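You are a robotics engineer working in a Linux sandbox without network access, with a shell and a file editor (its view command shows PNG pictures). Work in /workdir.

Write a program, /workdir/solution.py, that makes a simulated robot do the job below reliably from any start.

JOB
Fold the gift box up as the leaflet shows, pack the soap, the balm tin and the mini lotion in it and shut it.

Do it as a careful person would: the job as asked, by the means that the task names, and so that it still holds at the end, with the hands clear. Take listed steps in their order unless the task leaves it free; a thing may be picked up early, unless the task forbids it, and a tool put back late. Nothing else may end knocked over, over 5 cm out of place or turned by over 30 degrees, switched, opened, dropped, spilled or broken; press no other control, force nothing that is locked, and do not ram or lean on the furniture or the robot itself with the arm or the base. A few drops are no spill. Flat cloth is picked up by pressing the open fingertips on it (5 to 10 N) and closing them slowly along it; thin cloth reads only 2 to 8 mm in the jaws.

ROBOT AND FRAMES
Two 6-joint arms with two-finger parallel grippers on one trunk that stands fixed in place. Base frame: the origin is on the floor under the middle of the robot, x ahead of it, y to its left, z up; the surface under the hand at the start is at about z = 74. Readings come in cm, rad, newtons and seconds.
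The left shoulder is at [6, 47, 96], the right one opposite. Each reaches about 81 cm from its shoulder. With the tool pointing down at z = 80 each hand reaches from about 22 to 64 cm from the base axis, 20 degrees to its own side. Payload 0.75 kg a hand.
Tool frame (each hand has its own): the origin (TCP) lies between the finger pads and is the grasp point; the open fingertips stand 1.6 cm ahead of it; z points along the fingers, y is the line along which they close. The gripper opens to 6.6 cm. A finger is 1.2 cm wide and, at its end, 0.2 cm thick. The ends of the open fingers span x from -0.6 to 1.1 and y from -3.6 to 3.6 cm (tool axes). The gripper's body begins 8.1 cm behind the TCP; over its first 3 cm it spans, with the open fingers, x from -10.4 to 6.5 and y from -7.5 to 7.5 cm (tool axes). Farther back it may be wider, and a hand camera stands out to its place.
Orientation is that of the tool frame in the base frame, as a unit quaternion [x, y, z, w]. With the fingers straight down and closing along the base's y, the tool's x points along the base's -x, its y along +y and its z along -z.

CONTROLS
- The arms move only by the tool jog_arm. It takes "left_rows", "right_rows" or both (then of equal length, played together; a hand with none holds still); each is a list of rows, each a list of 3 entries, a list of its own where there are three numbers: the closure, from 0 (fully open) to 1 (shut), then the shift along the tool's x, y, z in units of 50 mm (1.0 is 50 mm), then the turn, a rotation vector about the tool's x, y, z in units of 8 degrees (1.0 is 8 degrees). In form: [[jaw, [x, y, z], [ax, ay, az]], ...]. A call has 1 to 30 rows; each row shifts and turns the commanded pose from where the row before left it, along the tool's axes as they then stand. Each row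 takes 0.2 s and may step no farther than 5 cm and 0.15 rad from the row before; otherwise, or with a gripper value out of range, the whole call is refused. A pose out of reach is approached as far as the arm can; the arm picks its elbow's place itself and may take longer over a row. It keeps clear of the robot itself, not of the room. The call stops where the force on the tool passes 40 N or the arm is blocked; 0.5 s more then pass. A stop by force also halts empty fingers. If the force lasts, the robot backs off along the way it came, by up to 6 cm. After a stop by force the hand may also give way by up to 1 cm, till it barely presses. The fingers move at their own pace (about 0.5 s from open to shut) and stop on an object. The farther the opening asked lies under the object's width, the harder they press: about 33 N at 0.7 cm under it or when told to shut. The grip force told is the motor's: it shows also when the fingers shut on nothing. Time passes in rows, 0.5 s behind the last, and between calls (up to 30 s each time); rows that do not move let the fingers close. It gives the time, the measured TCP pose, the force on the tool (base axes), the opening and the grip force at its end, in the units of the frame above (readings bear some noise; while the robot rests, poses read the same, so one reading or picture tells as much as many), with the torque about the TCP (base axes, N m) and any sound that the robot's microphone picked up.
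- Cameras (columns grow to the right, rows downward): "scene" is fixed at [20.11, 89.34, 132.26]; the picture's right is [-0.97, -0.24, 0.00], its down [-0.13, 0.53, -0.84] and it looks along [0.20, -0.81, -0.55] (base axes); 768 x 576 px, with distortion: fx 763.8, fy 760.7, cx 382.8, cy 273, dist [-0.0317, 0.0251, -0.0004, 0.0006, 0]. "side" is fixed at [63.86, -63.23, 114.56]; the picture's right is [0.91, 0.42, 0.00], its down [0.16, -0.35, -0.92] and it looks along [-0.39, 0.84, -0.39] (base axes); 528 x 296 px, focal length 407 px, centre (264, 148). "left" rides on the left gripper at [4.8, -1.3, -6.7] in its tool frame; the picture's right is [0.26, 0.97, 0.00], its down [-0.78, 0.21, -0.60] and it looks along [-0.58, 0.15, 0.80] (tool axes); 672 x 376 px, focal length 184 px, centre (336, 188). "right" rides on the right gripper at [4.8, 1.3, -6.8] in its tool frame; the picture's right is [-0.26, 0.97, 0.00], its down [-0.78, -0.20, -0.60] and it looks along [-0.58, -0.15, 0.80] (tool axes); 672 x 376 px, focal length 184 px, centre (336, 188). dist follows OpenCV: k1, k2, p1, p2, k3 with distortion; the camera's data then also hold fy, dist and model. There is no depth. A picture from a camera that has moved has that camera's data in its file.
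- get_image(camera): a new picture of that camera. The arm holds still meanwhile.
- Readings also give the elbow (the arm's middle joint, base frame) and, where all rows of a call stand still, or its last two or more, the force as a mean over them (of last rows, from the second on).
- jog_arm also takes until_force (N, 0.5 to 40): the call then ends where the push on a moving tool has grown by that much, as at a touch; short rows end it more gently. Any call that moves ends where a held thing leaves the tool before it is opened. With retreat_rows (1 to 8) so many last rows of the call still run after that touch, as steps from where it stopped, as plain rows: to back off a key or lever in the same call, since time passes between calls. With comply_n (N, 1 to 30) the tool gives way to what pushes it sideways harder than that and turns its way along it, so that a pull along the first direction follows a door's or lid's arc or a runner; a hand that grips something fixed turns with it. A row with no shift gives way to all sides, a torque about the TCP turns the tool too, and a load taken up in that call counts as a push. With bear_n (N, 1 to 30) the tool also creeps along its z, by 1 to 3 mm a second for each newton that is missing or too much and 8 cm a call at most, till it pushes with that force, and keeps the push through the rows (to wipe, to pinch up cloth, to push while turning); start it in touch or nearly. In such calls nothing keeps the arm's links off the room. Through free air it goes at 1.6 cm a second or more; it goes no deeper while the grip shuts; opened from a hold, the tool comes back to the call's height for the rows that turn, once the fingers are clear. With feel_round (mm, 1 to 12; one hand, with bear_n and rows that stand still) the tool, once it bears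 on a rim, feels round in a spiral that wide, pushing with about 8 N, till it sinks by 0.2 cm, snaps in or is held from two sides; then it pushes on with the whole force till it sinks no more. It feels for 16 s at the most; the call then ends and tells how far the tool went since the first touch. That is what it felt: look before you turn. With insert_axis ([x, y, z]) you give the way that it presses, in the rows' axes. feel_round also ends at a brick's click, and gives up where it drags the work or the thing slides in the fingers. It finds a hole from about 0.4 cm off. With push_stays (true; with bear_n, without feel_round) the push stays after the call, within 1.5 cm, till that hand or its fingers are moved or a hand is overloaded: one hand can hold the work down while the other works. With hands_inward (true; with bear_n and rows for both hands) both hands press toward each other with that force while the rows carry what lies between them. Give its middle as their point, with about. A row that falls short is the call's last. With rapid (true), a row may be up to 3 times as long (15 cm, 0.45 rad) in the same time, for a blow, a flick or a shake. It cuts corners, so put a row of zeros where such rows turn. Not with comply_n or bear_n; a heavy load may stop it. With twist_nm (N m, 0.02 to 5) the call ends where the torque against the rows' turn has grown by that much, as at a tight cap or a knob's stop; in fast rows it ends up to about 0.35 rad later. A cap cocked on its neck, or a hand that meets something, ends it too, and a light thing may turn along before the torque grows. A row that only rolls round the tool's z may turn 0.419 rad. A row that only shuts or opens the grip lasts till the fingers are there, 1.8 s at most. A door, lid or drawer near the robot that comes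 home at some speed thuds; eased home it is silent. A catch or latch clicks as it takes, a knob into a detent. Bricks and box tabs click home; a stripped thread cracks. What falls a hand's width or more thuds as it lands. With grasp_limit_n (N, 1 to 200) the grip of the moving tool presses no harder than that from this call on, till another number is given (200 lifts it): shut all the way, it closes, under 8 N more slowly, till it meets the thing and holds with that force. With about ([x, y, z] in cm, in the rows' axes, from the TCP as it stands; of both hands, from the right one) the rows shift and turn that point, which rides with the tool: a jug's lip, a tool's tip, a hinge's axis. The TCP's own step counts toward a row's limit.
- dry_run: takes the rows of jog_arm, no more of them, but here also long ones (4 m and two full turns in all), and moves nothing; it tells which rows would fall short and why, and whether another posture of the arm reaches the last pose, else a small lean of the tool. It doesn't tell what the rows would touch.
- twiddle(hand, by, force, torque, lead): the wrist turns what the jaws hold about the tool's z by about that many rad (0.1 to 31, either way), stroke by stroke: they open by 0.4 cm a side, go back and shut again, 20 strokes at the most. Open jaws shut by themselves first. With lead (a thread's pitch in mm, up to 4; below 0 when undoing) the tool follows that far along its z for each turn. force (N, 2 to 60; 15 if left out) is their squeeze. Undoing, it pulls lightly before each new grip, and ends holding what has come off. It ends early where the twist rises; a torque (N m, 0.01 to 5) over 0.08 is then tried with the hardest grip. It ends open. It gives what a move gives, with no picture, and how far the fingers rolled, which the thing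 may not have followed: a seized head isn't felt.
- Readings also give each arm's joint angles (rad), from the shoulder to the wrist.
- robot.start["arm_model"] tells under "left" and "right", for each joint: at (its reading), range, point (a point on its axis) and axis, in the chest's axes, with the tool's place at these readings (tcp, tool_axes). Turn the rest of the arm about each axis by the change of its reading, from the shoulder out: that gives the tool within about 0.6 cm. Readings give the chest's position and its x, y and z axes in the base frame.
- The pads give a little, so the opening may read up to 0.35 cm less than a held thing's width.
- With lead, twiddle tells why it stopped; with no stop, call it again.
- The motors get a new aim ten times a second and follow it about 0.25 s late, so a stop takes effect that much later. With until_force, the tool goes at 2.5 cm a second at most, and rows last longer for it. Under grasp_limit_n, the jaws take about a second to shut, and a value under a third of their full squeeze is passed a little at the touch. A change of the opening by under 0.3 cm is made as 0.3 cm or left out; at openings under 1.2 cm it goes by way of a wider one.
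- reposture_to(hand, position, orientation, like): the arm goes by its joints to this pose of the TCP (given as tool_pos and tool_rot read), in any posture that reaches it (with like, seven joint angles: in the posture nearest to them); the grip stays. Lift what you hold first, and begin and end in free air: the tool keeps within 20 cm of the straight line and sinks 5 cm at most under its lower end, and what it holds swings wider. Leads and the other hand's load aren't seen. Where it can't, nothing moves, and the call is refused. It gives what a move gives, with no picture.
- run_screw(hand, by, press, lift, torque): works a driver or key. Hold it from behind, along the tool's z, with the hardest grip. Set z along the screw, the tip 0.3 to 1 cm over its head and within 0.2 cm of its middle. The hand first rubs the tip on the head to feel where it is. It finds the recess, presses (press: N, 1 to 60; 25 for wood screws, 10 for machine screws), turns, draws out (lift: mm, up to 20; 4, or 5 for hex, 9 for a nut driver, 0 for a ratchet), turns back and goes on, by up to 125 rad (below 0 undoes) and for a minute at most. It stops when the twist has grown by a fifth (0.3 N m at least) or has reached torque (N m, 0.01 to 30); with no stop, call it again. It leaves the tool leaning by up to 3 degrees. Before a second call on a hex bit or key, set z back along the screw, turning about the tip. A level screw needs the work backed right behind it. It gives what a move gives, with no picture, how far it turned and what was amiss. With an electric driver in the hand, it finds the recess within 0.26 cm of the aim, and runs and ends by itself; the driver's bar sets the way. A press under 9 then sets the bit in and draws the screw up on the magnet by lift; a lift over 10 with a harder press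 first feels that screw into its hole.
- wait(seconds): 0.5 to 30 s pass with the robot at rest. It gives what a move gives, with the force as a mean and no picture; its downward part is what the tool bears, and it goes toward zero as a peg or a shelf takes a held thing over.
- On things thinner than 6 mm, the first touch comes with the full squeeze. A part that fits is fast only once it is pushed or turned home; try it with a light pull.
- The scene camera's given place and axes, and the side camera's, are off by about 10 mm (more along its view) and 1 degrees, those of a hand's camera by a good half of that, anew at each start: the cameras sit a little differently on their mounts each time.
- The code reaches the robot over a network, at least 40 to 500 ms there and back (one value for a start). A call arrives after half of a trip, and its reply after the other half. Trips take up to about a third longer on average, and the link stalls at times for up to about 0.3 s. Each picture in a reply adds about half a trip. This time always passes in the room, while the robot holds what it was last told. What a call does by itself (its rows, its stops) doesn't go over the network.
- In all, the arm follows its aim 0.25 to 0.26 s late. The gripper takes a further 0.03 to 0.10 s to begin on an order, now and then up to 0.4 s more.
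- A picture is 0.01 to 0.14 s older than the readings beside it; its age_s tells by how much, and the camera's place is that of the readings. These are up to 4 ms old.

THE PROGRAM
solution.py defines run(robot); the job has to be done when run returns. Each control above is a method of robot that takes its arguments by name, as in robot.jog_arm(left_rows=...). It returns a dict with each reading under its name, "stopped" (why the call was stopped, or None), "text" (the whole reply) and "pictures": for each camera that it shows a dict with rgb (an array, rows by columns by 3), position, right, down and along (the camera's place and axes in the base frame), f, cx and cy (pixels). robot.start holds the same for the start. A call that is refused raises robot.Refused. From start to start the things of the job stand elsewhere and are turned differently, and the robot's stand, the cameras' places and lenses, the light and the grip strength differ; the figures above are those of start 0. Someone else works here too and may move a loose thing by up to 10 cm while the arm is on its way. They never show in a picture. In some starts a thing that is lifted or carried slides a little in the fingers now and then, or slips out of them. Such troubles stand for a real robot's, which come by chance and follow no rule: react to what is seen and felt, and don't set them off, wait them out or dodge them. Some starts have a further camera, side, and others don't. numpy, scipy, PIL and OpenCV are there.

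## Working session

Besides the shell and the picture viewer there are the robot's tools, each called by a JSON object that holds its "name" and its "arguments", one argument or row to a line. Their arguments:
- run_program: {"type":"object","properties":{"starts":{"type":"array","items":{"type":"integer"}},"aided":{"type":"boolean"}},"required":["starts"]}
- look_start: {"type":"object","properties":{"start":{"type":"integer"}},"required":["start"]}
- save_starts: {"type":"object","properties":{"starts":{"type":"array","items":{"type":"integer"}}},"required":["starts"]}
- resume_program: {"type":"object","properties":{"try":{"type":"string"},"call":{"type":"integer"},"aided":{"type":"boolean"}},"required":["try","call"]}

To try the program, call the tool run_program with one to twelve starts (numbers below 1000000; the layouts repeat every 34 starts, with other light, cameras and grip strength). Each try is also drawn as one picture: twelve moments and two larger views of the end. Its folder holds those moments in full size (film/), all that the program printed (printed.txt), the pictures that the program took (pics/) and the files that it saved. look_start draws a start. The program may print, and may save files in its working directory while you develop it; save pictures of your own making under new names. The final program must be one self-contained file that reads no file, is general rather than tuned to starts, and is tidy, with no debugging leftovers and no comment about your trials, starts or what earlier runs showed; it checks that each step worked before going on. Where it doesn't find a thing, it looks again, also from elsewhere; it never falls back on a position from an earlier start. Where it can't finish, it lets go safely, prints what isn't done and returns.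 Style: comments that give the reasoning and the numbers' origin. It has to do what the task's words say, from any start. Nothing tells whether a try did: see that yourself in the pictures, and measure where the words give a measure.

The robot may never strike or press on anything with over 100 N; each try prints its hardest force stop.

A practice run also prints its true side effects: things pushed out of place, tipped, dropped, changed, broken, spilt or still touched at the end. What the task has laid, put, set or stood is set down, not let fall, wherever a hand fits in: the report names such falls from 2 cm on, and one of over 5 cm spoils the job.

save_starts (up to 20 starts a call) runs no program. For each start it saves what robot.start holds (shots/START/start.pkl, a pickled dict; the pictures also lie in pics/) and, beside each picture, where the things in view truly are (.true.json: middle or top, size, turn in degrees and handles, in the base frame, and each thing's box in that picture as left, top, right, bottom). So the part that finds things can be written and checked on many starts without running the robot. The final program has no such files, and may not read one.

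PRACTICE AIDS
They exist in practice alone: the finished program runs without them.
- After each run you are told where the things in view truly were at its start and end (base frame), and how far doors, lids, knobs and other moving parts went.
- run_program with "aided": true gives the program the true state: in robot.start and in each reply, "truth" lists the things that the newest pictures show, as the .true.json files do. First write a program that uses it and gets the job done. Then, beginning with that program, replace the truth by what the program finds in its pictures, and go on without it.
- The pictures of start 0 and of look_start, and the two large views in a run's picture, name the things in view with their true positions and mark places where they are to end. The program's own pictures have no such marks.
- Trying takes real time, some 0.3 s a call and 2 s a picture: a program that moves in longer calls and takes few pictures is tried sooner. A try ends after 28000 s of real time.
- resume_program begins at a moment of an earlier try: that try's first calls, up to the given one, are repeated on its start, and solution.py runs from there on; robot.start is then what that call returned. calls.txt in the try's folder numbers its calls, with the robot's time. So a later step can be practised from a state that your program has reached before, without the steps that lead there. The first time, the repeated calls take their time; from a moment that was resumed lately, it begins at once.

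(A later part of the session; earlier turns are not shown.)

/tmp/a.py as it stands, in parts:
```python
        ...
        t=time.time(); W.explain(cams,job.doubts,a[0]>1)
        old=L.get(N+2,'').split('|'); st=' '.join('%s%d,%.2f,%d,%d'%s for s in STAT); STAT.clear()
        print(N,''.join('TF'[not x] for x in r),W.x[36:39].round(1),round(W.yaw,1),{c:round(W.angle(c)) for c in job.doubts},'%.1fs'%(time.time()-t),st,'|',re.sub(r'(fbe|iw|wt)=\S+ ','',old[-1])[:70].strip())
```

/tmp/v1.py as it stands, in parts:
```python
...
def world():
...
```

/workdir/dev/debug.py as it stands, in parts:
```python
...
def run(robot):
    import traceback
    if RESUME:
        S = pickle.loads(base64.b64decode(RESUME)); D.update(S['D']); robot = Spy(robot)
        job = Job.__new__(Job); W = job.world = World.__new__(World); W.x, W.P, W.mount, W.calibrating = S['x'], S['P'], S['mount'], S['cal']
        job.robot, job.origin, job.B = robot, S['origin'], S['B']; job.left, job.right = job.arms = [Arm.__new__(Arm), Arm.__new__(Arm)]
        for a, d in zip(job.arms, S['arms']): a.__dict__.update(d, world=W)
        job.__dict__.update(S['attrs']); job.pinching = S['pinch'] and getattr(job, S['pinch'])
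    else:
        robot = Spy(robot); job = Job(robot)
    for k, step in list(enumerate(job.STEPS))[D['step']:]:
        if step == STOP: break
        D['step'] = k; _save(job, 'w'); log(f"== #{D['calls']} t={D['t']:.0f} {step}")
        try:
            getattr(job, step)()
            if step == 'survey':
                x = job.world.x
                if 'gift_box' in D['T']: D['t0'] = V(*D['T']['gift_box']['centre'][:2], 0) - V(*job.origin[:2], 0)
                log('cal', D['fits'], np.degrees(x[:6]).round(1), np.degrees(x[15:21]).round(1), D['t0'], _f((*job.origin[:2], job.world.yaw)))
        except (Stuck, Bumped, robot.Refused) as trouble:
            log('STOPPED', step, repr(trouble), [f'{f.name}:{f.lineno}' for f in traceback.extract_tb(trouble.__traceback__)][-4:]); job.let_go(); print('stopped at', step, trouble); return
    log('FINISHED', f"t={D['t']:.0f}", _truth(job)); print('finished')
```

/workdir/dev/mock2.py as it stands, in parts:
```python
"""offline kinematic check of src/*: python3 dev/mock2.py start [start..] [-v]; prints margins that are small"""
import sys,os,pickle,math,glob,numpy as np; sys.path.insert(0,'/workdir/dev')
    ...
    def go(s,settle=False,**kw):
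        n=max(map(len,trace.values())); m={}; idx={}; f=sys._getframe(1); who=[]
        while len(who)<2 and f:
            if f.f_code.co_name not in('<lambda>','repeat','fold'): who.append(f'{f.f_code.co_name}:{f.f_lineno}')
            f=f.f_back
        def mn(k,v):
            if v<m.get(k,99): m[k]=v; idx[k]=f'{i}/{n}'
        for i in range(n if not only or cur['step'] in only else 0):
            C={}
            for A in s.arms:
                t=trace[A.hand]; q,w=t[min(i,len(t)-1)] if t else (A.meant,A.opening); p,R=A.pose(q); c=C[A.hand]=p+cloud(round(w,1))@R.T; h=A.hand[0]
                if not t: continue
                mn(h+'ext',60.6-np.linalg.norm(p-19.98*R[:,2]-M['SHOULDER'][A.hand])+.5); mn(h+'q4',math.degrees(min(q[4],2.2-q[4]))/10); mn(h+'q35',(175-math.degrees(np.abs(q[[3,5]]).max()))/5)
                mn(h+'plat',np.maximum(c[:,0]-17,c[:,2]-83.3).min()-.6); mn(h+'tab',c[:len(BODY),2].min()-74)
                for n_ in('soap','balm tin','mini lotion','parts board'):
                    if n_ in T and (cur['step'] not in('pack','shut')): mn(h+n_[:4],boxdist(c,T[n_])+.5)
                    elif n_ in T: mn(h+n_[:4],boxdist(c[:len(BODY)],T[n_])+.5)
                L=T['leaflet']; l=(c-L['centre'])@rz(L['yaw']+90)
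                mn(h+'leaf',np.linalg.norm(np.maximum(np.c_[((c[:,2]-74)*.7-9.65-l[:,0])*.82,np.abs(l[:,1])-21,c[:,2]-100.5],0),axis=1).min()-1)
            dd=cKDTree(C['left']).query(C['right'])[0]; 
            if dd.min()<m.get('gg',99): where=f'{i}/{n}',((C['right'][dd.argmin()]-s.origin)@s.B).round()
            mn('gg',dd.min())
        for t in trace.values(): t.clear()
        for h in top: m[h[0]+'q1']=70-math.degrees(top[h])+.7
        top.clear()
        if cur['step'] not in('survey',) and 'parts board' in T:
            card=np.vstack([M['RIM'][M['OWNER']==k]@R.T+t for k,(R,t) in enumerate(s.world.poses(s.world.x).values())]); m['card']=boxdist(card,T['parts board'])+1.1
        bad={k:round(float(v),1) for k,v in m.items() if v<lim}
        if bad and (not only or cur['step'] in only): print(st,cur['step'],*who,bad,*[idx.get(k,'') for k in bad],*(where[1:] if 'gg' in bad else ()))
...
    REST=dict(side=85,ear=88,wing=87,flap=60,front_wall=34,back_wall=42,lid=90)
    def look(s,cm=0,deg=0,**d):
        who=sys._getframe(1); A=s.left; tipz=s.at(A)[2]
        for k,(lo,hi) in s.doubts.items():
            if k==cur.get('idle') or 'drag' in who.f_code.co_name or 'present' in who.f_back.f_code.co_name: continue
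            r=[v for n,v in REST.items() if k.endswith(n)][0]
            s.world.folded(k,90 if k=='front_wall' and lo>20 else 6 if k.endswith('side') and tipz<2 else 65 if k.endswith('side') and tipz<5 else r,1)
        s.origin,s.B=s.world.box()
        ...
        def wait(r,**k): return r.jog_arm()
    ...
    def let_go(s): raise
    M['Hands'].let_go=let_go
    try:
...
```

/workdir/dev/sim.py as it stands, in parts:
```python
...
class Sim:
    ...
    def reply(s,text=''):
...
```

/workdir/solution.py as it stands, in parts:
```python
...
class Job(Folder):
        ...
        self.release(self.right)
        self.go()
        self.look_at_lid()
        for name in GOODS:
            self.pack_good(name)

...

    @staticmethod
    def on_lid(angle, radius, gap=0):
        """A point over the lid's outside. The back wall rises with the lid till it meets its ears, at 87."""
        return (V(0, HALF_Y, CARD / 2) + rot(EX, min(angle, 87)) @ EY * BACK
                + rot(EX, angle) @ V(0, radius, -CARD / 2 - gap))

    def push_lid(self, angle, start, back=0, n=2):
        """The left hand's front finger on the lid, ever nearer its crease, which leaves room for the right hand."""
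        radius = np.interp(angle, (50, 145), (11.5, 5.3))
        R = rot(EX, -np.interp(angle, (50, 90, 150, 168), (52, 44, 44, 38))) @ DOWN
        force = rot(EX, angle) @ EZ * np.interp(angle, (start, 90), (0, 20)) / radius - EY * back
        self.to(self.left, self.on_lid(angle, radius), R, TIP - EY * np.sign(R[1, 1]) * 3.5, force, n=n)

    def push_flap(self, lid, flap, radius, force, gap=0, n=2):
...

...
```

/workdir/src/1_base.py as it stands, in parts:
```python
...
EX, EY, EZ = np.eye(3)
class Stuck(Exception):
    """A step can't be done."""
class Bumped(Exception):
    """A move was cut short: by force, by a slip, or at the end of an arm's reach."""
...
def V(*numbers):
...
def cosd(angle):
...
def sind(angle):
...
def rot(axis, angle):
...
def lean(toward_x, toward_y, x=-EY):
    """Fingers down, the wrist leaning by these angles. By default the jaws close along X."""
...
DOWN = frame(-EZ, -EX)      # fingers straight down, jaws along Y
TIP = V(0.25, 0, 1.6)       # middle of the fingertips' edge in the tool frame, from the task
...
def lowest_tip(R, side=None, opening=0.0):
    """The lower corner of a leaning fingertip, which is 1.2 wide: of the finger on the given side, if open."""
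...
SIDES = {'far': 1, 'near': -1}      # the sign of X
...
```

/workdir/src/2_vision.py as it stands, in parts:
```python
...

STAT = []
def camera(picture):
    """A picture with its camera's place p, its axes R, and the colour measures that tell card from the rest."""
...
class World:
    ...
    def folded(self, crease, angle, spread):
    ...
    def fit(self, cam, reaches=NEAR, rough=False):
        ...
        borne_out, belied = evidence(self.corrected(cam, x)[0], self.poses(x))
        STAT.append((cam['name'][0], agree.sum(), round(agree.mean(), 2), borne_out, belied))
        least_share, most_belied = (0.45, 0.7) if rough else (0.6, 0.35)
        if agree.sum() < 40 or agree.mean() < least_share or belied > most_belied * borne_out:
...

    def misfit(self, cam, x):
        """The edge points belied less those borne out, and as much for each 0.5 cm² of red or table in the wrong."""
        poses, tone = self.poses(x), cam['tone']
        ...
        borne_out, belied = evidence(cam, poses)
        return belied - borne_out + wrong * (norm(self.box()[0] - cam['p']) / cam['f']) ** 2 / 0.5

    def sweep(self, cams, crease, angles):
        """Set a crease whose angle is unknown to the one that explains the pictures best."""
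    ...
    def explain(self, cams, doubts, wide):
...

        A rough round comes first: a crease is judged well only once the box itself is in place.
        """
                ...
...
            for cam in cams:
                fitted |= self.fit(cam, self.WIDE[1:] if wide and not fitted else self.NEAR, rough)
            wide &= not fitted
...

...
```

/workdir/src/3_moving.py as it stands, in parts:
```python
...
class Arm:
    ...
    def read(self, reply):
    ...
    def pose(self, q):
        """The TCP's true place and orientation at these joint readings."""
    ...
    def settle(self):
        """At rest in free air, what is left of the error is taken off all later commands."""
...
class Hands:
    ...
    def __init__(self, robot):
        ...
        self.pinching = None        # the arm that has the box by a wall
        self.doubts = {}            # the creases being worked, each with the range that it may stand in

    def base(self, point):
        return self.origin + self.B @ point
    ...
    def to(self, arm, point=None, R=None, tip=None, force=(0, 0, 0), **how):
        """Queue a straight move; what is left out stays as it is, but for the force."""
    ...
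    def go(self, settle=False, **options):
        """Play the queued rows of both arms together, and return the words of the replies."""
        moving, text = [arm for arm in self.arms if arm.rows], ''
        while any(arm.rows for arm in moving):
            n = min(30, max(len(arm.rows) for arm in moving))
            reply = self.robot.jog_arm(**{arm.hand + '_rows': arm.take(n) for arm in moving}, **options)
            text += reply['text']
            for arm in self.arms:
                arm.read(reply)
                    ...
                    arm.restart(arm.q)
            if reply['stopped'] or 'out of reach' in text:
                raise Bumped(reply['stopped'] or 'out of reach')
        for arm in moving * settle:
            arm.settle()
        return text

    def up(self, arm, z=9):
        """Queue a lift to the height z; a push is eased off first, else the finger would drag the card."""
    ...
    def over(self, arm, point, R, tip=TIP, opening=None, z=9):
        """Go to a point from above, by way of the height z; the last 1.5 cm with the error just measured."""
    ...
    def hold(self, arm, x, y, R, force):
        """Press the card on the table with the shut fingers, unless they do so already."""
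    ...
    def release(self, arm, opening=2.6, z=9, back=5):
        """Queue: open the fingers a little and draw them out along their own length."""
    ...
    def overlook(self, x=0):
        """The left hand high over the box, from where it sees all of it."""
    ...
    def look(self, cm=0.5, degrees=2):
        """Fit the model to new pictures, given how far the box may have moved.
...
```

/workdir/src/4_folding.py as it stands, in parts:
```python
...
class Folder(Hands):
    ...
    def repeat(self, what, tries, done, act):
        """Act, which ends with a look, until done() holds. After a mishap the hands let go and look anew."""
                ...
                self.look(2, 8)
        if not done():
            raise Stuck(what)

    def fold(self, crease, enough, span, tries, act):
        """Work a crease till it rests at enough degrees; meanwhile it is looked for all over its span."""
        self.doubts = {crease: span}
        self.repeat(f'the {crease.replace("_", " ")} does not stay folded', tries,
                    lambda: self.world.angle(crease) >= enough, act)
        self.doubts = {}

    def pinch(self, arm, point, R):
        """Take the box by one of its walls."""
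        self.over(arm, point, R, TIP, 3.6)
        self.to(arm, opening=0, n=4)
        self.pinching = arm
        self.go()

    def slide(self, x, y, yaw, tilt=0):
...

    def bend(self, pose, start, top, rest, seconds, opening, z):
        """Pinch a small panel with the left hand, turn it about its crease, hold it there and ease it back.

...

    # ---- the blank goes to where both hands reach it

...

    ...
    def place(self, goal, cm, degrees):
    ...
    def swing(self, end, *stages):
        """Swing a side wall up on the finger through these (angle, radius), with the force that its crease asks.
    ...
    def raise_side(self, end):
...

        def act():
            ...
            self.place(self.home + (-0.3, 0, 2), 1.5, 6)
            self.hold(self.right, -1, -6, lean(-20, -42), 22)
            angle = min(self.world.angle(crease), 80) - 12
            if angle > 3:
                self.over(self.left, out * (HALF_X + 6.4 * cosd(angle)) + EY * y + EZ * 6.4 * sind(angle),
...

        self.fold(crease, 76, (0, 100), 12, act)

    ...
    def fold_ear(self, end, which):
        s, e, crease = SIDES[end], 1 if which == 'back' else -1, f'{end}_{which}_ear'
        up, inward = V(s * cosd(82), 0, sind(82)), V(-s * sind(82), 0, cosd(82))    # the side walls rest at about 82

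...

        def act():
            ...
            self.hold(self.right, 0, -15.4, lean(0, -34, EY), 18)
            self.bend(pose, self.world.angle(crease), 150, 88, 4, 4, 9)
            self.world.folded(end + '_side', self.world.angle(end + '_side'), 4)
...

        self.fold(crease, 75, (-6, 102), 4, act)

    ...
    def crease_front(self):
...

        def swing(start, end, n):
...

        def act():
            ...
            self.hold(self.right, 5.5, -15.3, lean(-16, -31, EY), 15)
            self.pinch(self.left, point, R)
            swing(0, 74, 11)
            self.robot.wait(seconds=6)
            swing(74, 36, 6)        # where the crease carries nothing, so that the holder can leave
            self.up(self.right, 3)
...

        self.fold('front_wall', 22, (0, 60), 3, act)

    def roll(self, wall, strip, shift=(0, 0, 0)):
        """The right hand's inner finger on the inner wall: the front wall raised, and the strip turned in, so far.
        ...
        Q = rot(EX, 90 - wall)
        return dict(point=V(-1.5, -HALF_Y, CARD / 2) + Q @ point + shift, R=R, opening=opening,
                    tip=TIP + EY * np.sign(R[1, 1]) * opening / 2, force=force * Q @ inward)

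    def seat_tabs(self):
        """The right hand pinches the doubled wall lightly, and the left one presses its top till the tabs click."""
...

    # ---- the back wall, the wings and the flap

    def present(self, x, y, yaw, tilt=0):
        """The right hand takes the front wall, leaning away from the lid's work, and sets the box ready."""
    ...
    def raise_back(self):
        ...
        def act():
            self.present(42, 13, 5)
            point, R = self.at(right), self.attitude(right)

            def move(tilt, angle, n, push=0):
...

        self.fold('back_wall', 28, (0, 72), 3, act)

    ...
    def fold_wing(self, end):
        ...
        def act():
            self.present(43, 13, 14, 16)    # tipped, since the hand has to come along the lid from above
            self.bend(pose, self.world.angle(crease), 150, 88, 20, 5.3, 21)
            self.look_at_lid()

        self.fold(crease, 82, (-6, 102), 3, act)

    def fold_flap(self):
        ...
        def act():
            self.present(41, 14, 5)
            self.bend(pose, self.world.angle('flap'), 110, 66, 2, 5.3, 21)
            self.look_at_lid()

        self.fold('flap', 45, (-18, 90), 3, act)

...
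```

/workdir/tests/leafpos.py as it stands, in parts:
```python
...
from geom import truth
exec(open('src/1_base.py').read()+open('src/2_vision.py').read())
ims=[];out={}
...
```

View /tmp/o.png

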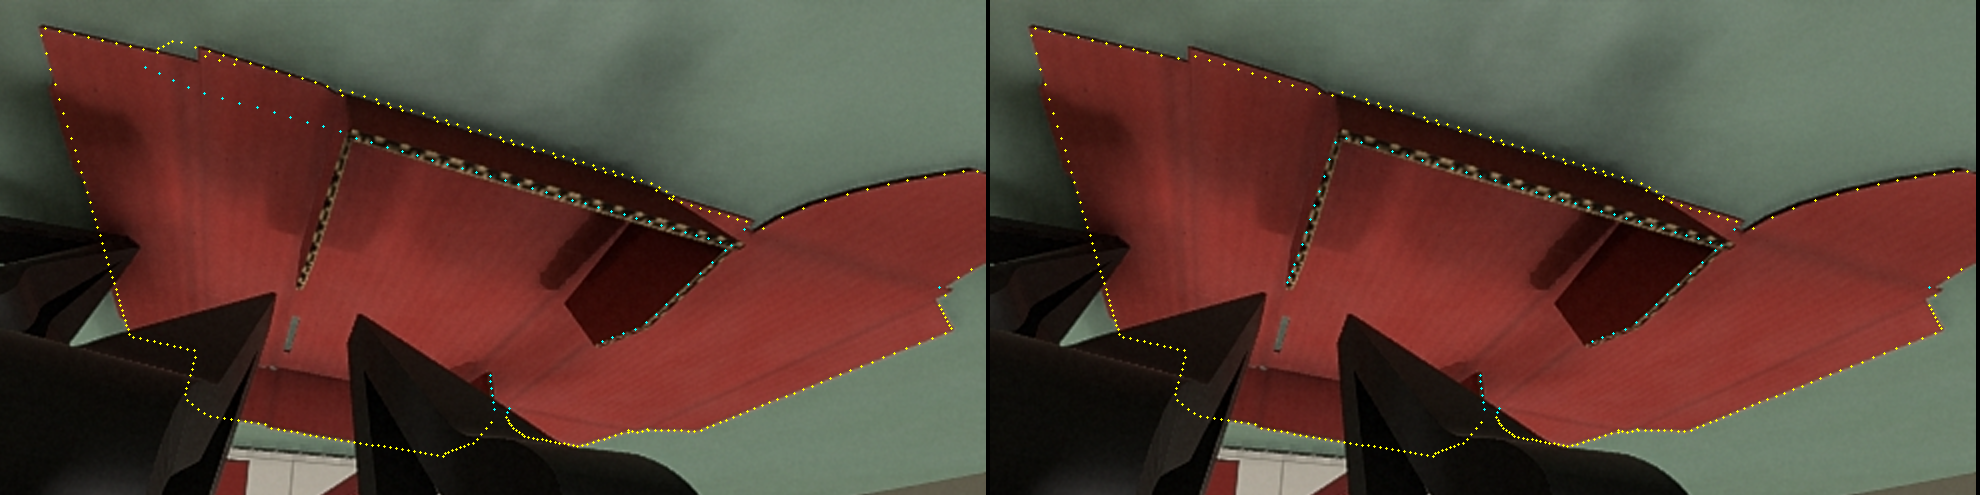

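```bash
cd /workdir; python3 - <<'EOF'
s=open('src/2_vision.py').read()
s=s.replace('''        """The edge points belied less those borne out, and as much for each 0.5 cm² of red or table in the wrong."""''',
'''        """A point for each edge point that is belied, and for each 0.5 square cm of red or table out of place.

        Those borne out count for less, since one edge of the picture may bear out several of the model.
        """''')
s=s.replace("return belied - borne_out + wrong","return belied - 0.3 * borne_out + wrong")
a=s.index("        A rough round comes first"); b=s.index("            for cam in cams:\n                fitted |=")
s=s[:a]+'''        Rough rounds come first: a crease is judged well only once the box itself is in place.
        """
        x, P = self.x.copy(), self.P.copy()
        for rough, sought in ((True, {}), (True, doubts), (False, doubts)):
            self.P, fitted = P.copy(), False
            for crease, (low, high) in sought.items():
                self.sweep(cams, crease, np.arange(low, high + 1, 4.0))
'''+s[b:]
open('src/2_vision.py','w').write(s)
EOF
sed -i "s/for s in STAT)/for s in STAT[-2:])/" /tmp/a.py; python3 /tmp/a.py runs/047_start23 runs/046_start33 runs/046_start8 | cut -c1-170
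```

```text
runs/047_start23 9 9
175 TTTTTT [38.7 12.6 74. ] 14.0 {'front_wall': 91} 0.6s s371,0.93,398,1 l252,0.98,258,3 | 0.0,-0.1,0.1 ffe=90 fs=88 fw=90 nbe=86 nfe=90 ns=88 wt=70
182 TTTTTT [41.2 13.2 74.3] 5.9 {'back_wall': -2} 0.7s s343,0.96,360,4 l218,1.00,219,5 | -0.1,0.1,0.0 ffe=90 fs=88 fw=90 nbe=86 nfe=90 ns=88 wt=70
192 TTTTTT [42.1 12.8 74.2] 4.5 {'back_wall': 44} 0.7s s283,0.95,304,3 l200,0.99,205,10 | -0.6,1.0,1.1 bw=45 ffe=90 fs=88 fw=90 l=10? nbe=87 nfe=90 ns=88 wt=70
196 TTTTTT [41.5 13.9 76.6] 16.5 {'far_wing': -1} 0.9s s95,0.83,116,2 l210,0.95,222,6 | 0.1,0.2,0.2 T16 bw=45? ffe=90 fs=88 fw=90 nbe=87 nfe=90 ns=88 wt=70
207 TTTTTT [41.7 13.7 77.3] 16.1 {'far_wing': 0} 0.9s s232,0.94,251,2 l184,0.97,190,2 | -0.5,0.4,-0.3 T17 bw=32? ffe=90 fs=88 fw=90 nbe=87 nfe=90 ns=88 wt=70
217 TTTTTT [42.1 13.6 77.7] 14.5 {'far_wing': 84} 1.1s s264,0.95,281,1 l177,0.94,190,8 | -0.5,0.4,-1.9 T18 bw=33? ffe=90 fs=88 gw=85 f=-9 fw=90 nbe=86 nfe=90
229 TTTTTT [41.9 13.8 77.7] 15.2 {'near_wing': 88} 1.0s s261,0.97,269,12 l172,0.95,182,9 | -0.5,0.4,0.0 T17 bw=32? ffe=90 fs=88 gw=85 f=-7 fw=90 nbe=86 nfe=90 n
241 TTTTTT [41.9 13.8 77.7] 15.2 {'near_wing': 88} 1.0s s274,0.98,279,12 l187,0.96,197,7 | -0.3,0.2,0.4 T17 bw=30? ffe=90 fs=88 gw=85 f=-7 fw=90 nbe=86 nfe=90 n
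253 TTTTTT [41.8 13.8 77.5] 16.3 {'near_wing': 71} 0.9s s281,0.97,293,6 l214,0.96,222,4 | -0.5,0.4,0.3 T17 bw=30? ffe=90 fs=89 gw=85? f=-8 fw=90 nbe=86 nfe=90
runs/046_start33 13 13
45 TTTTTT [41.5 19.3 74. ] -0.1 {} 0.2s s213,0.92,232,1 l113,0.82,136,10 | 0.1,0.0,0.1
59 TTTTTT [41.  19.8 74. ] 3.1 {'far_side': 7} 0.9s s195,0.94,208,1 l103,0.91,123,22 | 0.0,-0.0,-0.1 fs=7
66 TTTTTT [40.7 19.8 74. ] 4.6 {'far_side': 64} 0.9s s190,0.93,206,0 l101,0.94,106,12 | -0.0,0.0,-0.6 fs=64
71 TTTTTT [40.5 19.8 74. ] 5.3 {'far_side': 84} 0.8s s204,0.92,224,1 l152,0.86,177,4 | -0.1,0.1,-0.3 fs=84
79 TTTTTT [40.8 19.8 74. ] 4.2 {'near_side': 6} 0.9s s179,0.92,198,0 l56,0.89,64,0 | 0.1,0.2,-0.3 fs=84 ns=6
86 TFTTTT [41.  19.8 74. ] 3.9 {'near_side': 68} 1.4s s150,0.90,164,1 l62,0.97,64,0 | -0.0,0.1,0.1 fs=84 ns=67
91 TFTTTT [41.2 19.7 74. ] 3.6 {'near_side': 88} 1.4s s159,0.89,180,0 l101,0.73,135,4 | 0.0,0.1,-0.5 fs=84 nbe=-8 nfe=-8 ns=85
105 TTTTTT [41.2 20.  74. ] 3.8 {'far_back_ear': 87} 1.5s s139,0.90,156,3 l120,0.91,131,3 | -0.1,0.1,0.2 fs=82 nbe=-8 nfe=-8 ns=85?
114 TTTTTT [41.1 19.9 74. ] 4.0 {'near_back_ear': 87} 1.4s s125,0.91,138,6 l146,0.79,187,3 | 0.0,0.1,0.0 fs=82? nbe=86 nfe=-8 ns=82
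123 TTTTTT [41.1 19.9 74. ] 4.0 {'near_front_ear': 88} 1.5s s113,0.88,128,0 l150,0.69,218,13 | 0.0,0.1,0.1 fs=82 nbe=86 nfe=87 ns=81
132 TTTTTT [41.1 19.9 74. ] 4.0 {'near_front_ear': 94} 1.5s s109,0.87,120,0 l134,0.77,174,13 | 0.0,0.1,0.0 fs=82 nbe=86 nfe=92 ns=76
141 TTTTTT [41.1 19.9 74. ] 4.0 {'near_front_ear': 94} 1.5s s106,0.88,120,0 l123,0.85,145,9 | 0.0,0.1,0.0 fs=82 nbe=86 nfe=92 ns=74
150 TTTTTT [41.1 19.9 74. ] 4.0 {'near_front_ear': 94} 1.5s s104,0.87,117,0 l129,0.85,151,12 | -0.0,0.1,-0.0 fs=82 nbe=86 nfe=92 ns=73
runs/046_start8 16 17
45 TTTTTT [43.9 21.9 74. ] 12.7 {} 0.3s s250,0.99,252,1 l134,0.82,164,6 | -0.0,-0.0,0.3
54 TTTTTT [42.7 21.6 74. ] 7.7 {} 0.3s s250,0.99,253,1 l115,0.85,135,11 | -0.1,-0.1,0.3
63 TTTTTT [42.2 21.8 74. ] 5.3 {} 0.3s s250,0.98,254,1 l116,0.86,136,10 | 0.0,-0.1,0.7
72 TTTTTT [41.8 21.6 74. ] 3.7 {} 0.3s s249,0.99,252,1 l104,0.82,128,10 | 0.0,-0.1,0.3
85 TTTTTT [41.1 21.8 74. ] 7.8 {'far_side': 7} 1.4s s273,0.99,276,0 l83,0.90,113,21 | -0.0,0.0,0.2 fs=8
92 TFTTTT [41.  21.8 74. ] 8.7 {'far_side': 66} 1.4s s244,1.00,247,1 l76,0.96,79,13 | -0.1,-0.1,0.3 fs=66
97 TTTTTT [40.9 21.9 74. ] 9.2 {'far_side': 84} 1.4s s278,0.99,281,0 l156,0.89,178,4 | -0.1,-0.1,-0.2 fs=84
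107 TTTTTT [41.3 21.7 74. ] 7.9 {'near_side': 4} 1.4s s224,0.99,228,0 l48,0.87,55,0 | -0.0,-0.1,-0.0 fs=84 ns=6
114 TFTTTT [41.7 21.7 74. ] 7.2 {'near_side': 63} 1.3s s211,0.98,216,1 l50,0.96,53,2 | 0.1,-0.1,-0.3 fs=84 ns=65
119 TFTTTT [41.8 21.6 74. ] 6.7 {'near_side': 90} 1.4s s233,0.92,254,9 l130,0.86,154,8 | 0.1,-0.1,0.3 fs=84 nbe=-8 nfe=-8 ns=85
133 TTTTTT [41.9 21.9 74. ] 6.8 {'far_back_ear': 87} 1.5s s332,0.88,376,7 l126,0.91,140,4 | -0.0,-0.1,0.3 fs=83 nbe=-8 nfe=-8 ns=85?
142 TTTTTT [41.9 21.8 74. ] 6.9 {'near_back_ear': 86} 1.5s s313,0.91,346,6 l134,0.78,175,2 | -0.1,-0.0,0.1 fs=83? nbe=86 nfe=-7 ns=82
151 TTTTTT [42.  21.7 74. ] 6.9 {'near_front_ear': 90} 1.5s s315,0.92,343,1 l136,0.78,184,33 | -0.2,0.0,0.1 fs=82 nbe=86 nfe=87 ns=82
160 TTTTTT [42.1 21.9 74. ] 6.7 {'far_front_ear': 88} 1.5s s308,0.92,339,1 l136,0.82,166,21 | -0.2,-0.1,0.3 ffe=86 fs=82 nbe=86 nfe=87 ns=82
178 TTTTTT [38.7 12.7 74. ] 13.3 {'front_wall': 34} 1.0s s222,0.92,242,0 l71,0.77,94,31 | -0.0,0.1,0.7 ffe=85 fs=82 fw=33 nbe=86 nfe=86 ns=85
207 TFTFFF [38.7 12.7 74. ] 13.3 {'front_wall': 90} 1.0s s176,0.72,244,123 l82,0.71,121,98 | 
```

```bash
cd /workdir; python3 - <<'EOF'
s=open('src/2_vision.py').read()
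s=s.replace("STAT = []\n","").replace("        STAT.append((cam['name'][0], agree.sum(), round(agree.mean(), 2), borne_out, belied))\n","")
open('src/2_vision.py','w').write(s)

s=open('src/3_moving.py').read()
s=s.replace("""        self.doubts = {}            # the creases being worked, each with the range that it may stand in
""","""        self.doubts = {}            # the creases being worked, each with the range that it may stand in
        self.clicks = 0             # of tabs going home, as heard so far
""")
s=s.replace('''        """Play the queued rows of both arms together, and return the words of the replies."""
        moving, text = [arm for arm in self.arms if arm.rows], \'\'
''','''        """Play the queued rows of both arms together."""
        moving = [arm for arm in self.arms if arm.rows]
''')
s=s.replace("            text += reply['text']\n","            self.clicks += reply['text'].count('click')\n")
s=s.replace("'out of reach' in text:","'out of reach' in reply['text']:").replace("            arm.settle()\n        return text\n","            arm.settle()\n")
open('src/3_moving.py','w').write(s)

s=open('src/4_folding.py').read()
a=s.index("    def bend("); b=s.index("    # ---- the blank goes")
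s=s[:a]+'''    def bend(self, crease, pose, top, rest, seconds, opening, z):
        """Pinch a small panel with the left hand, turn it about its crease, hold it there and ease it back.

        pose gives the fingertips' place and orientation for an angle of the crease.
        """
        arm, start = self.left, self.world.angle(crease)
        self.doubts = {crease: (-18, 102)}
        point, R = pose(start)
        self.over(arm, point - 4 * R[:, 2], R, TIP, opening, z)
        self.to(arm, point)
        self.go(settle=True)
        self.to(arm, opening=0, n=4)
        self.go()
        self.check_pinch(arm)
        for angle in np.linspace(start, top, 24):
            self.to(arm, *pose(angle), n=1)
        self.go()
        self.robot.wait(seconds=seconds)
        self.check_pinch(arm)
        self.world.folded(crease, rest, 4)
        self.doubts = {crease: (rest - 28, rest + 12)}
        for angle in np.linspace(top, rest, 10)[1:]:
            self.to(arm, *pose(angle), n=1)
        self.release(arm, 2.3, z)
        self.go()

'''+s[b:]
s=s.replace('''    def pinch(self, arm, point, R):
        """Take the box by one of its walls."""
        self.over(arm, point, R, TIP, 3.6)
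        self.to(arm, opening=0, n=4)
        self.pinching = arm
        self.go()
''','''    @staticmethod
    def check_pinch(arm):
        if not 0.1 < arm.width < 1.3:       # one layer of card reads 0.2, the doubled front wall 0.85
            raise Bumped(f'the {arm.hand} hand does not have the card')

    def pinch(self, arm, point, R):
        """Take the box by one of its walls."""
        self.over(arm, point, R, TIP, 3.6)
        self.to(arm, opening=0, n=5)
        self.go()
        self.check_pinch(arm)
        self.pinching = arm
''')
s=s.replace("""        up, inward = V(s * cosd(82), 0, sind(82)), V(-s * sind(82), 0, cosd(82))    # the side walls rest at about 82""",
"""        up, inward = V(s * cosd(86), 0, sind(86)), V(-s * sind(86), 0, cosd(86))    # the side walls rest at about 85""")
s=s.replace("self.bend(pose, self.world.angle(crease), 150, 88, 4, 4, 9)","self.bend(crease, pose, 150, 88, 4, 4, 9)")
s=s.replace("self.bend(pose, self.world.angle(crease), 150, 88, 20, 5.3, 21)","self.bend(crease, pose, 150, 88, 20, 5.3, 21)")
s=s.replace("self.bend(pose, self.world.angle('flap'), 110, 66, 2, 5.3, 21)","self.bend('flap', pose, 110, 66, 2, 5.3, 21)")
s=s.replace('''    def fold(self, crease, enough, span, tries, act):
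        """Work a crease till it rests at enough degrees; meanwhile it is looked for all over its span."""
        self.doubts = {crease: span}
        self.repeat(f'the {crease.replace("_", " ")} does not stay folded', tries,
                    lambda: self.world.angle(crease) >= enough, act)
        self.doubts = {}
''','''    def fold(self, crease, enough, tries, act):
        """Work a crease till it is seen to rest at enough degrees."""
        self.repeat(f'the {crease.replace("_", " ")} does not stay folded', tries,
                    lambda: self.world.angle(crease) >= enough, act)
''')
s=s.replace("""        if not done():
            raise Stuck(what)
""","""        if not done():
            raise Stuck(what)
""")
s=s.replace("self.fold(crease, 76, (0, 100), 12, act)","self.fold(crease, 76, 12, act)").replace("self.fold(crease, 75, (-6, 102), 4, act)","self.fold(crease, 75, 4, act)")
s=s.replace("self.fold('front_wall', 22, (0, 60), 3, act)","self.fold('front_wall', 22, 3, act)").replace("self.fold('back_wall', 28, (0, 72), 3, act)","self.fold('back_wall', 28, 3, act)")
s=s.replace("self.fold(crease, 82, (-6, 102), 3, act)","self.fold(crease, 82, 4, act)").replace("self.fold('flap', 45, (-18, 90), 3, act)","self.fold('flap', 45, 4, act)")
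s=s.replace("""                    lambda: self.world.angle(crease) >= enough, act)
""","""                    lambda: self.world.angle(crease) >= enough, act)
        self.doubts = {}
""")
s=s.replace("""            self.hold(self.right, -1, -6, lean(-20, -42), 22)
""","""            self.hold(self.right, -1, -6, lean(-20, -42), 22)
            self.doubts = {crease: (0, 100)}
""")
s=s.replace("""            self.pinch(self.left, point, R)
            swing(0, 74, 11)
""","""            self.pinch(self.left, point, R)
            self.doubts = {'front_wall': (0, 60)}
            swing(0, 74, 11)
""")
s=s.replace("""            self.present(42, 13, 5)
            point, R""","""            self.present(42, 13, 5)
            self.doubts = {'back_wall': (0, 72)}
            point, R""")
a=s.index("    def seat_tabs("); b=s.index("    # ---- the back wall, the wings and the flap")
s=s[:a]+'''    def roll_strip(self):
        wall = self.world.angle('front_wall') - 7
        strip = max(0, self.world.angle('wall_top') + self.world.angle('inner_wall'))
        self.expect_front(52, 36, 60)       # where they come to rest if this fails
        self.hold(self.left, 0, 4.3, lean(3, 38), 20)
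        start = self.roll(wall, strip)
        way_in = V(0, 2.3, -0.3) if strip < 30 else 4 * start['R'][:, 2]
        self.over(self.right, start['point'] - way_in, start['R'], start['tip'], start['opening'], 11)
        for angle in np.linspace(wall, 90, 5):
            self.to(self.right, **self.roll(angle, strip), n=3)
        for angle in np.arange(160, strip + 5, -20)[::-1]:
            self.to(self.right, **self.roll(91, angle), n=3)
        self.go()

    def seat_tabs(self):
        """The right hand pinches the doubled wall, and the left one presses its top till both tabs click."""
        left, right = self.arms
        point, R, before = V(-1.5, -6.56, 2.4), lean(20, 33), self.clicks
        for _ in range(3):
            if self.clicks < before + 2:
                # The tabs drag on the floor, so the finger rises as the jaws shut: its friction lifts them.
                self.to(right, point + 0.2 * EZ, tip=TIP, force=2 * EZ, opening=0, n=5)
                self.to(right, point, rot(EY, -36) @ DOWN, n=5)
                self.go(grasp_limit_n=200)
                self.to(right, n=2)
                self.go(grasp_limit_n=12)       # enough against the crease, and the inner wall can still slide
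                self.over(left, (6.3, -6.3, 6), R, lowest_tip(R), 0, 6)
            for force in (14, 22, 30):
                if self.clicks < before + 2:
                    self.to(left, (6.3, -6.3, 5.05), force=-force * EZ)
                    self.go()
            self.up(left, 6)
            self.go()
        self.to(left, (9, 0, 10))
        self.go()
        self.release(right)
        self.go(grasp_limit_n=200)

    def expect_front(self, *angles):
        for crease, angle in zip(('front_wall', 'wall_top', 'inner_wall'), angles):
            self.world.folded(crease, angle, 3)

    def roll_front(self):
        def act():
            self.clicks, self.doubts = 0, {'inner_wall': (0, 112), 'front_wall': (30, 96)}
            if self.world.angle('front_wall') < 85:
                self.roll_strip()
            else:
                self.pinch(self.right, V(-1.5, -6.56, 2.4), rot(EY, -36) @ DOWN)
            self.seat_tabs()
            if self.clicks:
                self.doubts = {'front_wall': (30, 96)}
                self.expect_front(90, 80, 100)
                for end in SIDES:       # the wall draws the ears down, and with them the side walls upright
                    self.world.folded(end + '_side', 89, 2)
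                    self.world.folded(end + '_front_ear', 90, 1)
            self.overlook()
            self.look(1, 3)

        self.repeat('the front wall does not lock', 4, lambda: self.clicks and self.world.angle('front_wall') > 85, act)
        self.doubts = {}

'''+s[b:]
s=s.replace("def roll(self, wall, strip, shift=(0, 0, 0)):","def roll(self, wall, strip):").replace("Q @ point + shift, R=R","Q @ point, R=R").replace("    def roll(self, wall","    @staticmethod\n    def roll(wall")
open('src/4_folding.py','w').write(s)
s=open('dev/mock2.py').read()
s=s.replace("return og(s,settle)+'click click'*int(cur['step']=='roll_front' and s.left.force[2]<-21)","s.clicks+=2*int(cur['step']=='roll_front' and s.left.force[2]<-21); return og(s,settle)")
s=s.replace("M['Hands'].let_go=let_go","M['Hands'].let_go=let_go; M['Folder'].check_pinch=lambda *a:0")
s=s.replace("90 if k=='front_wall' and lo>20","90 if k=='front_wall' and lo>20")
open('dev/mock2.py','w').write(s)
s=open('dev/debug.py').read()
s=s.replace("job.__dict__.update(S['attrs']);","job.clicks = 0; job.__dict__.update(S['attrs']);")
open('dev/debug.py','w').write(s)
EOF
python3 dev/mock2.py 23 8 -p; dev/mk runs/046_start8/w180.pkl
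```

```text
23 fold_lid_tabs over:784 bend:948 {'lq4': 0.7} 14/20
23 carry right soap [44.6 -3.6 77. ] -> [35.5  3.5 74. ] (0, 0)
23 carry left soap [35.5  3.5 76.2] -> [35.9 15.2 74.3] (0, 0)
23 carry right tin [ 38.8 -10.3  76.8] -> [35.5  3.5 74. ] (0, 0)
23 carry left tin [35.5  3.5 76. ] -> [43.5 17.3 74.3] (0, 0)
23 carry right lotion [ 31.6 -15.5  77. ] -> [35.5  3.5 74. ] (0, 0)
23 carry left lotion [35.5  3.5 76.2] -> [39.  21.3 74.3] (0, 0)
8 fold_ears hold:791 act:1151 {'rsoap': 1.1} 3/4
8 crease_front over:784 hold:789 {'rsoap': 1.1} 0/16
8 fold_lid_tabs over:784 bend:948 {'lq4': 0.7} 14/20
8 carry right soap [ 41.8 -11.8  77. ] -> [36.5  0.5 74. ] (0, 0)
8 carry left soap [36.5  0.5 76.2] -> [35.9 15.2 74.3] (0, 0)
8 carry right tin [ 50.6 -11.8  76.8] -> [36.5  0.5 74. ] (0, 0)
8 carry left tin [36.5  0.5 76. ] -> [43.5 17.3 74.3] (0, 0)
8 carry right lotion [ 59.2 -13.8  77. ] -> [36.5  0.5 74. ] (-16, 0)
8 carry left lotion [36.5  0.5 76.2] -> [39.  21.3 74.3] (0, 0)
```

{"name": "resume_program", "arguments": {
  "try": "046_start8",
  "call": 180,
  "aided": true
}}

```text
start 8: the program ran to its end; ended at 596 s after 136 calls; force stops 0; side effects: none; picture: runs/049_start8/film.png
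truly, at the start (base frame, cm): gift box middle [49.1, 22.2, 74.1], turned 26.0 degrees; soap middle [41.8, -11.8, 75.9], turned 90.0 degrees; gift box inside top [49.0, 22.4, 74.3], turned 26.0 degrees; balm tin middle [50.6, -11.8, 75.8], turned 74.0 degrees; mini lotion middle [59.2, -13.8, 75.9], turned 169.0 degrees; gift box left side middle [39.1, 17.5, 74.1], turned to 0.0 degrees (shut 90.0, open 0.0); gift box left back ear middle [35.1, 25.8, 74.1], turned to 0.0 degrees (shut 90.0, open 0.0); gift box left front ear middle [43.2, 8.9, 74.1], turned to -0.0 degrees (shut 90.0, open 0.0); parts board middle [50.5, -12.8, 74.4], turned 84.0 degrees; gift box left lid wing middle [32.1, 34.5, 74.1], turned to 0.0 degrees (shut 90.0, open 0.0); gift box back wall middle [45.0, 30.6, 74.1], turned to -0.0 degrees (shut 90.0, open 0.0); gift box front wall middle [53.1, 13.8, 74.1], turned to -0.0 degrees (shut 90.0, open 0.0); gift box wall top middle [54.3, 11.3, 74.1], turned to -0.0 degrees (shut 90.0, open 0.0); gift box lid middle [41.3, 38.6, 74.1], turned to 0.0 degrees (shut 90.0, open 0.0); gift box inner wall middle [55.4, 8.9, 74.1], turned to 0.0 degrees (shut 90.0, open 0.0); gift box right side middle [59.1, 27.0, 74.1], turned to 0.0 degrees (shut 90.0, open 0.0)
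truly, at the end (base frame, cm): gift box middle [37.9, 14.5, 74.2], turned 17.0 degrees; soap middle [41.8, -11.8, 75.9], turned 90.0 degrees; gift box inside top [37.8, 14.7, 74.3], turned 17.0 degrees; balm tin middle [50.6, -11.8, 75.8], turned 74.0 degrees; mini lotion middle [59.2, -13.8, 75.9], turned 169.0 degrees; gift box left front ear middle [34.2, 6.6, 76.6], turned to 89.6 degrees (shut 90.0, open 0.0); gift box wall top middle [39.8, 8.2, 79.0], turned to 76.2 degrees (shut 90.0, open 0.0); gift box left side middle [29.5, 12.0, 76.6], turned to 88.6 degrees (shut 90.0, open 0.0); gift box inner wall middle [39.7, 8.6, 76.7], turned to 102.7 degrees (shut 90.0, open 0.0); gift box front wall middle [39.9, 7.9, 76.6], turned to 89.6 degrees (shut 90.0, open 0.0); gift box left back ear middle [30.2, 19.3, 76.6], turned to 85.9 degrees (shut 90.0, open 0.0); gift box right front ear middle [45.3, 9.9, 76.6], turned to 89.6 degrees (shut 90.0, open 0.0); gift box right side middle [46.2, 17.1, 76.6], turned to 88.6 degrees (shut 90.0, open 0.0); gift box right back ear middle [41.7, 22.7, 76.6], turned to 86.2 degrees (shut 90.0, open 0.0); gift box back wall middle [35.2, 23.5, 74.2], turned to -0.1 degrees (shut 90.0, open 0.0); gift box lid middle [32.6, 31.9, 74.2], turned to 0.1 degrees (shut 90.0, open 0.0)
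truly, parts that move: gift box left side turns from 90 (shut) to 0 (open) degrees: 0 at the start, 0 to 142.9 on the way, 88.6 at the end; gift box left back ear turns from 90 (shut) to 0 (open) degrees: 0 at the start, -19 to 149.6 on the way, 85.9 at the end; gift box left front ear turns from 90 (shut) to 0 (open) degrees: -0 at the start, -19 to 150.5 on the way, 89.6 at the end; gift box left lid wing turns from 90 (shut) to 0 (open) degrees: 0 at the start, 0 to 0.3 on the way, 0.2 at the end; gift box back wall turns from 90 (shut) to 0 (open) degrees: -0 at the start, -1.3 to 1 on the way, -0.1 at the end; gift box front wall turns from 90 (shut) to 0 (open) degrees: -0 at the start, -1.7 to 90.5 on the way, 89.6 at the end; gift box wall top turns from 90 (shut) to 0 (open) degrees: -0 at the start, -0.2 to 97 on the way, 76.2 at the end; gift box lid turns from 90 (shut) to 0 (open) degrees: 0 at the start, -0.2 to 0.3 on the way, 0.1 at the end
stopped at roll_front the front wall does not lock
```

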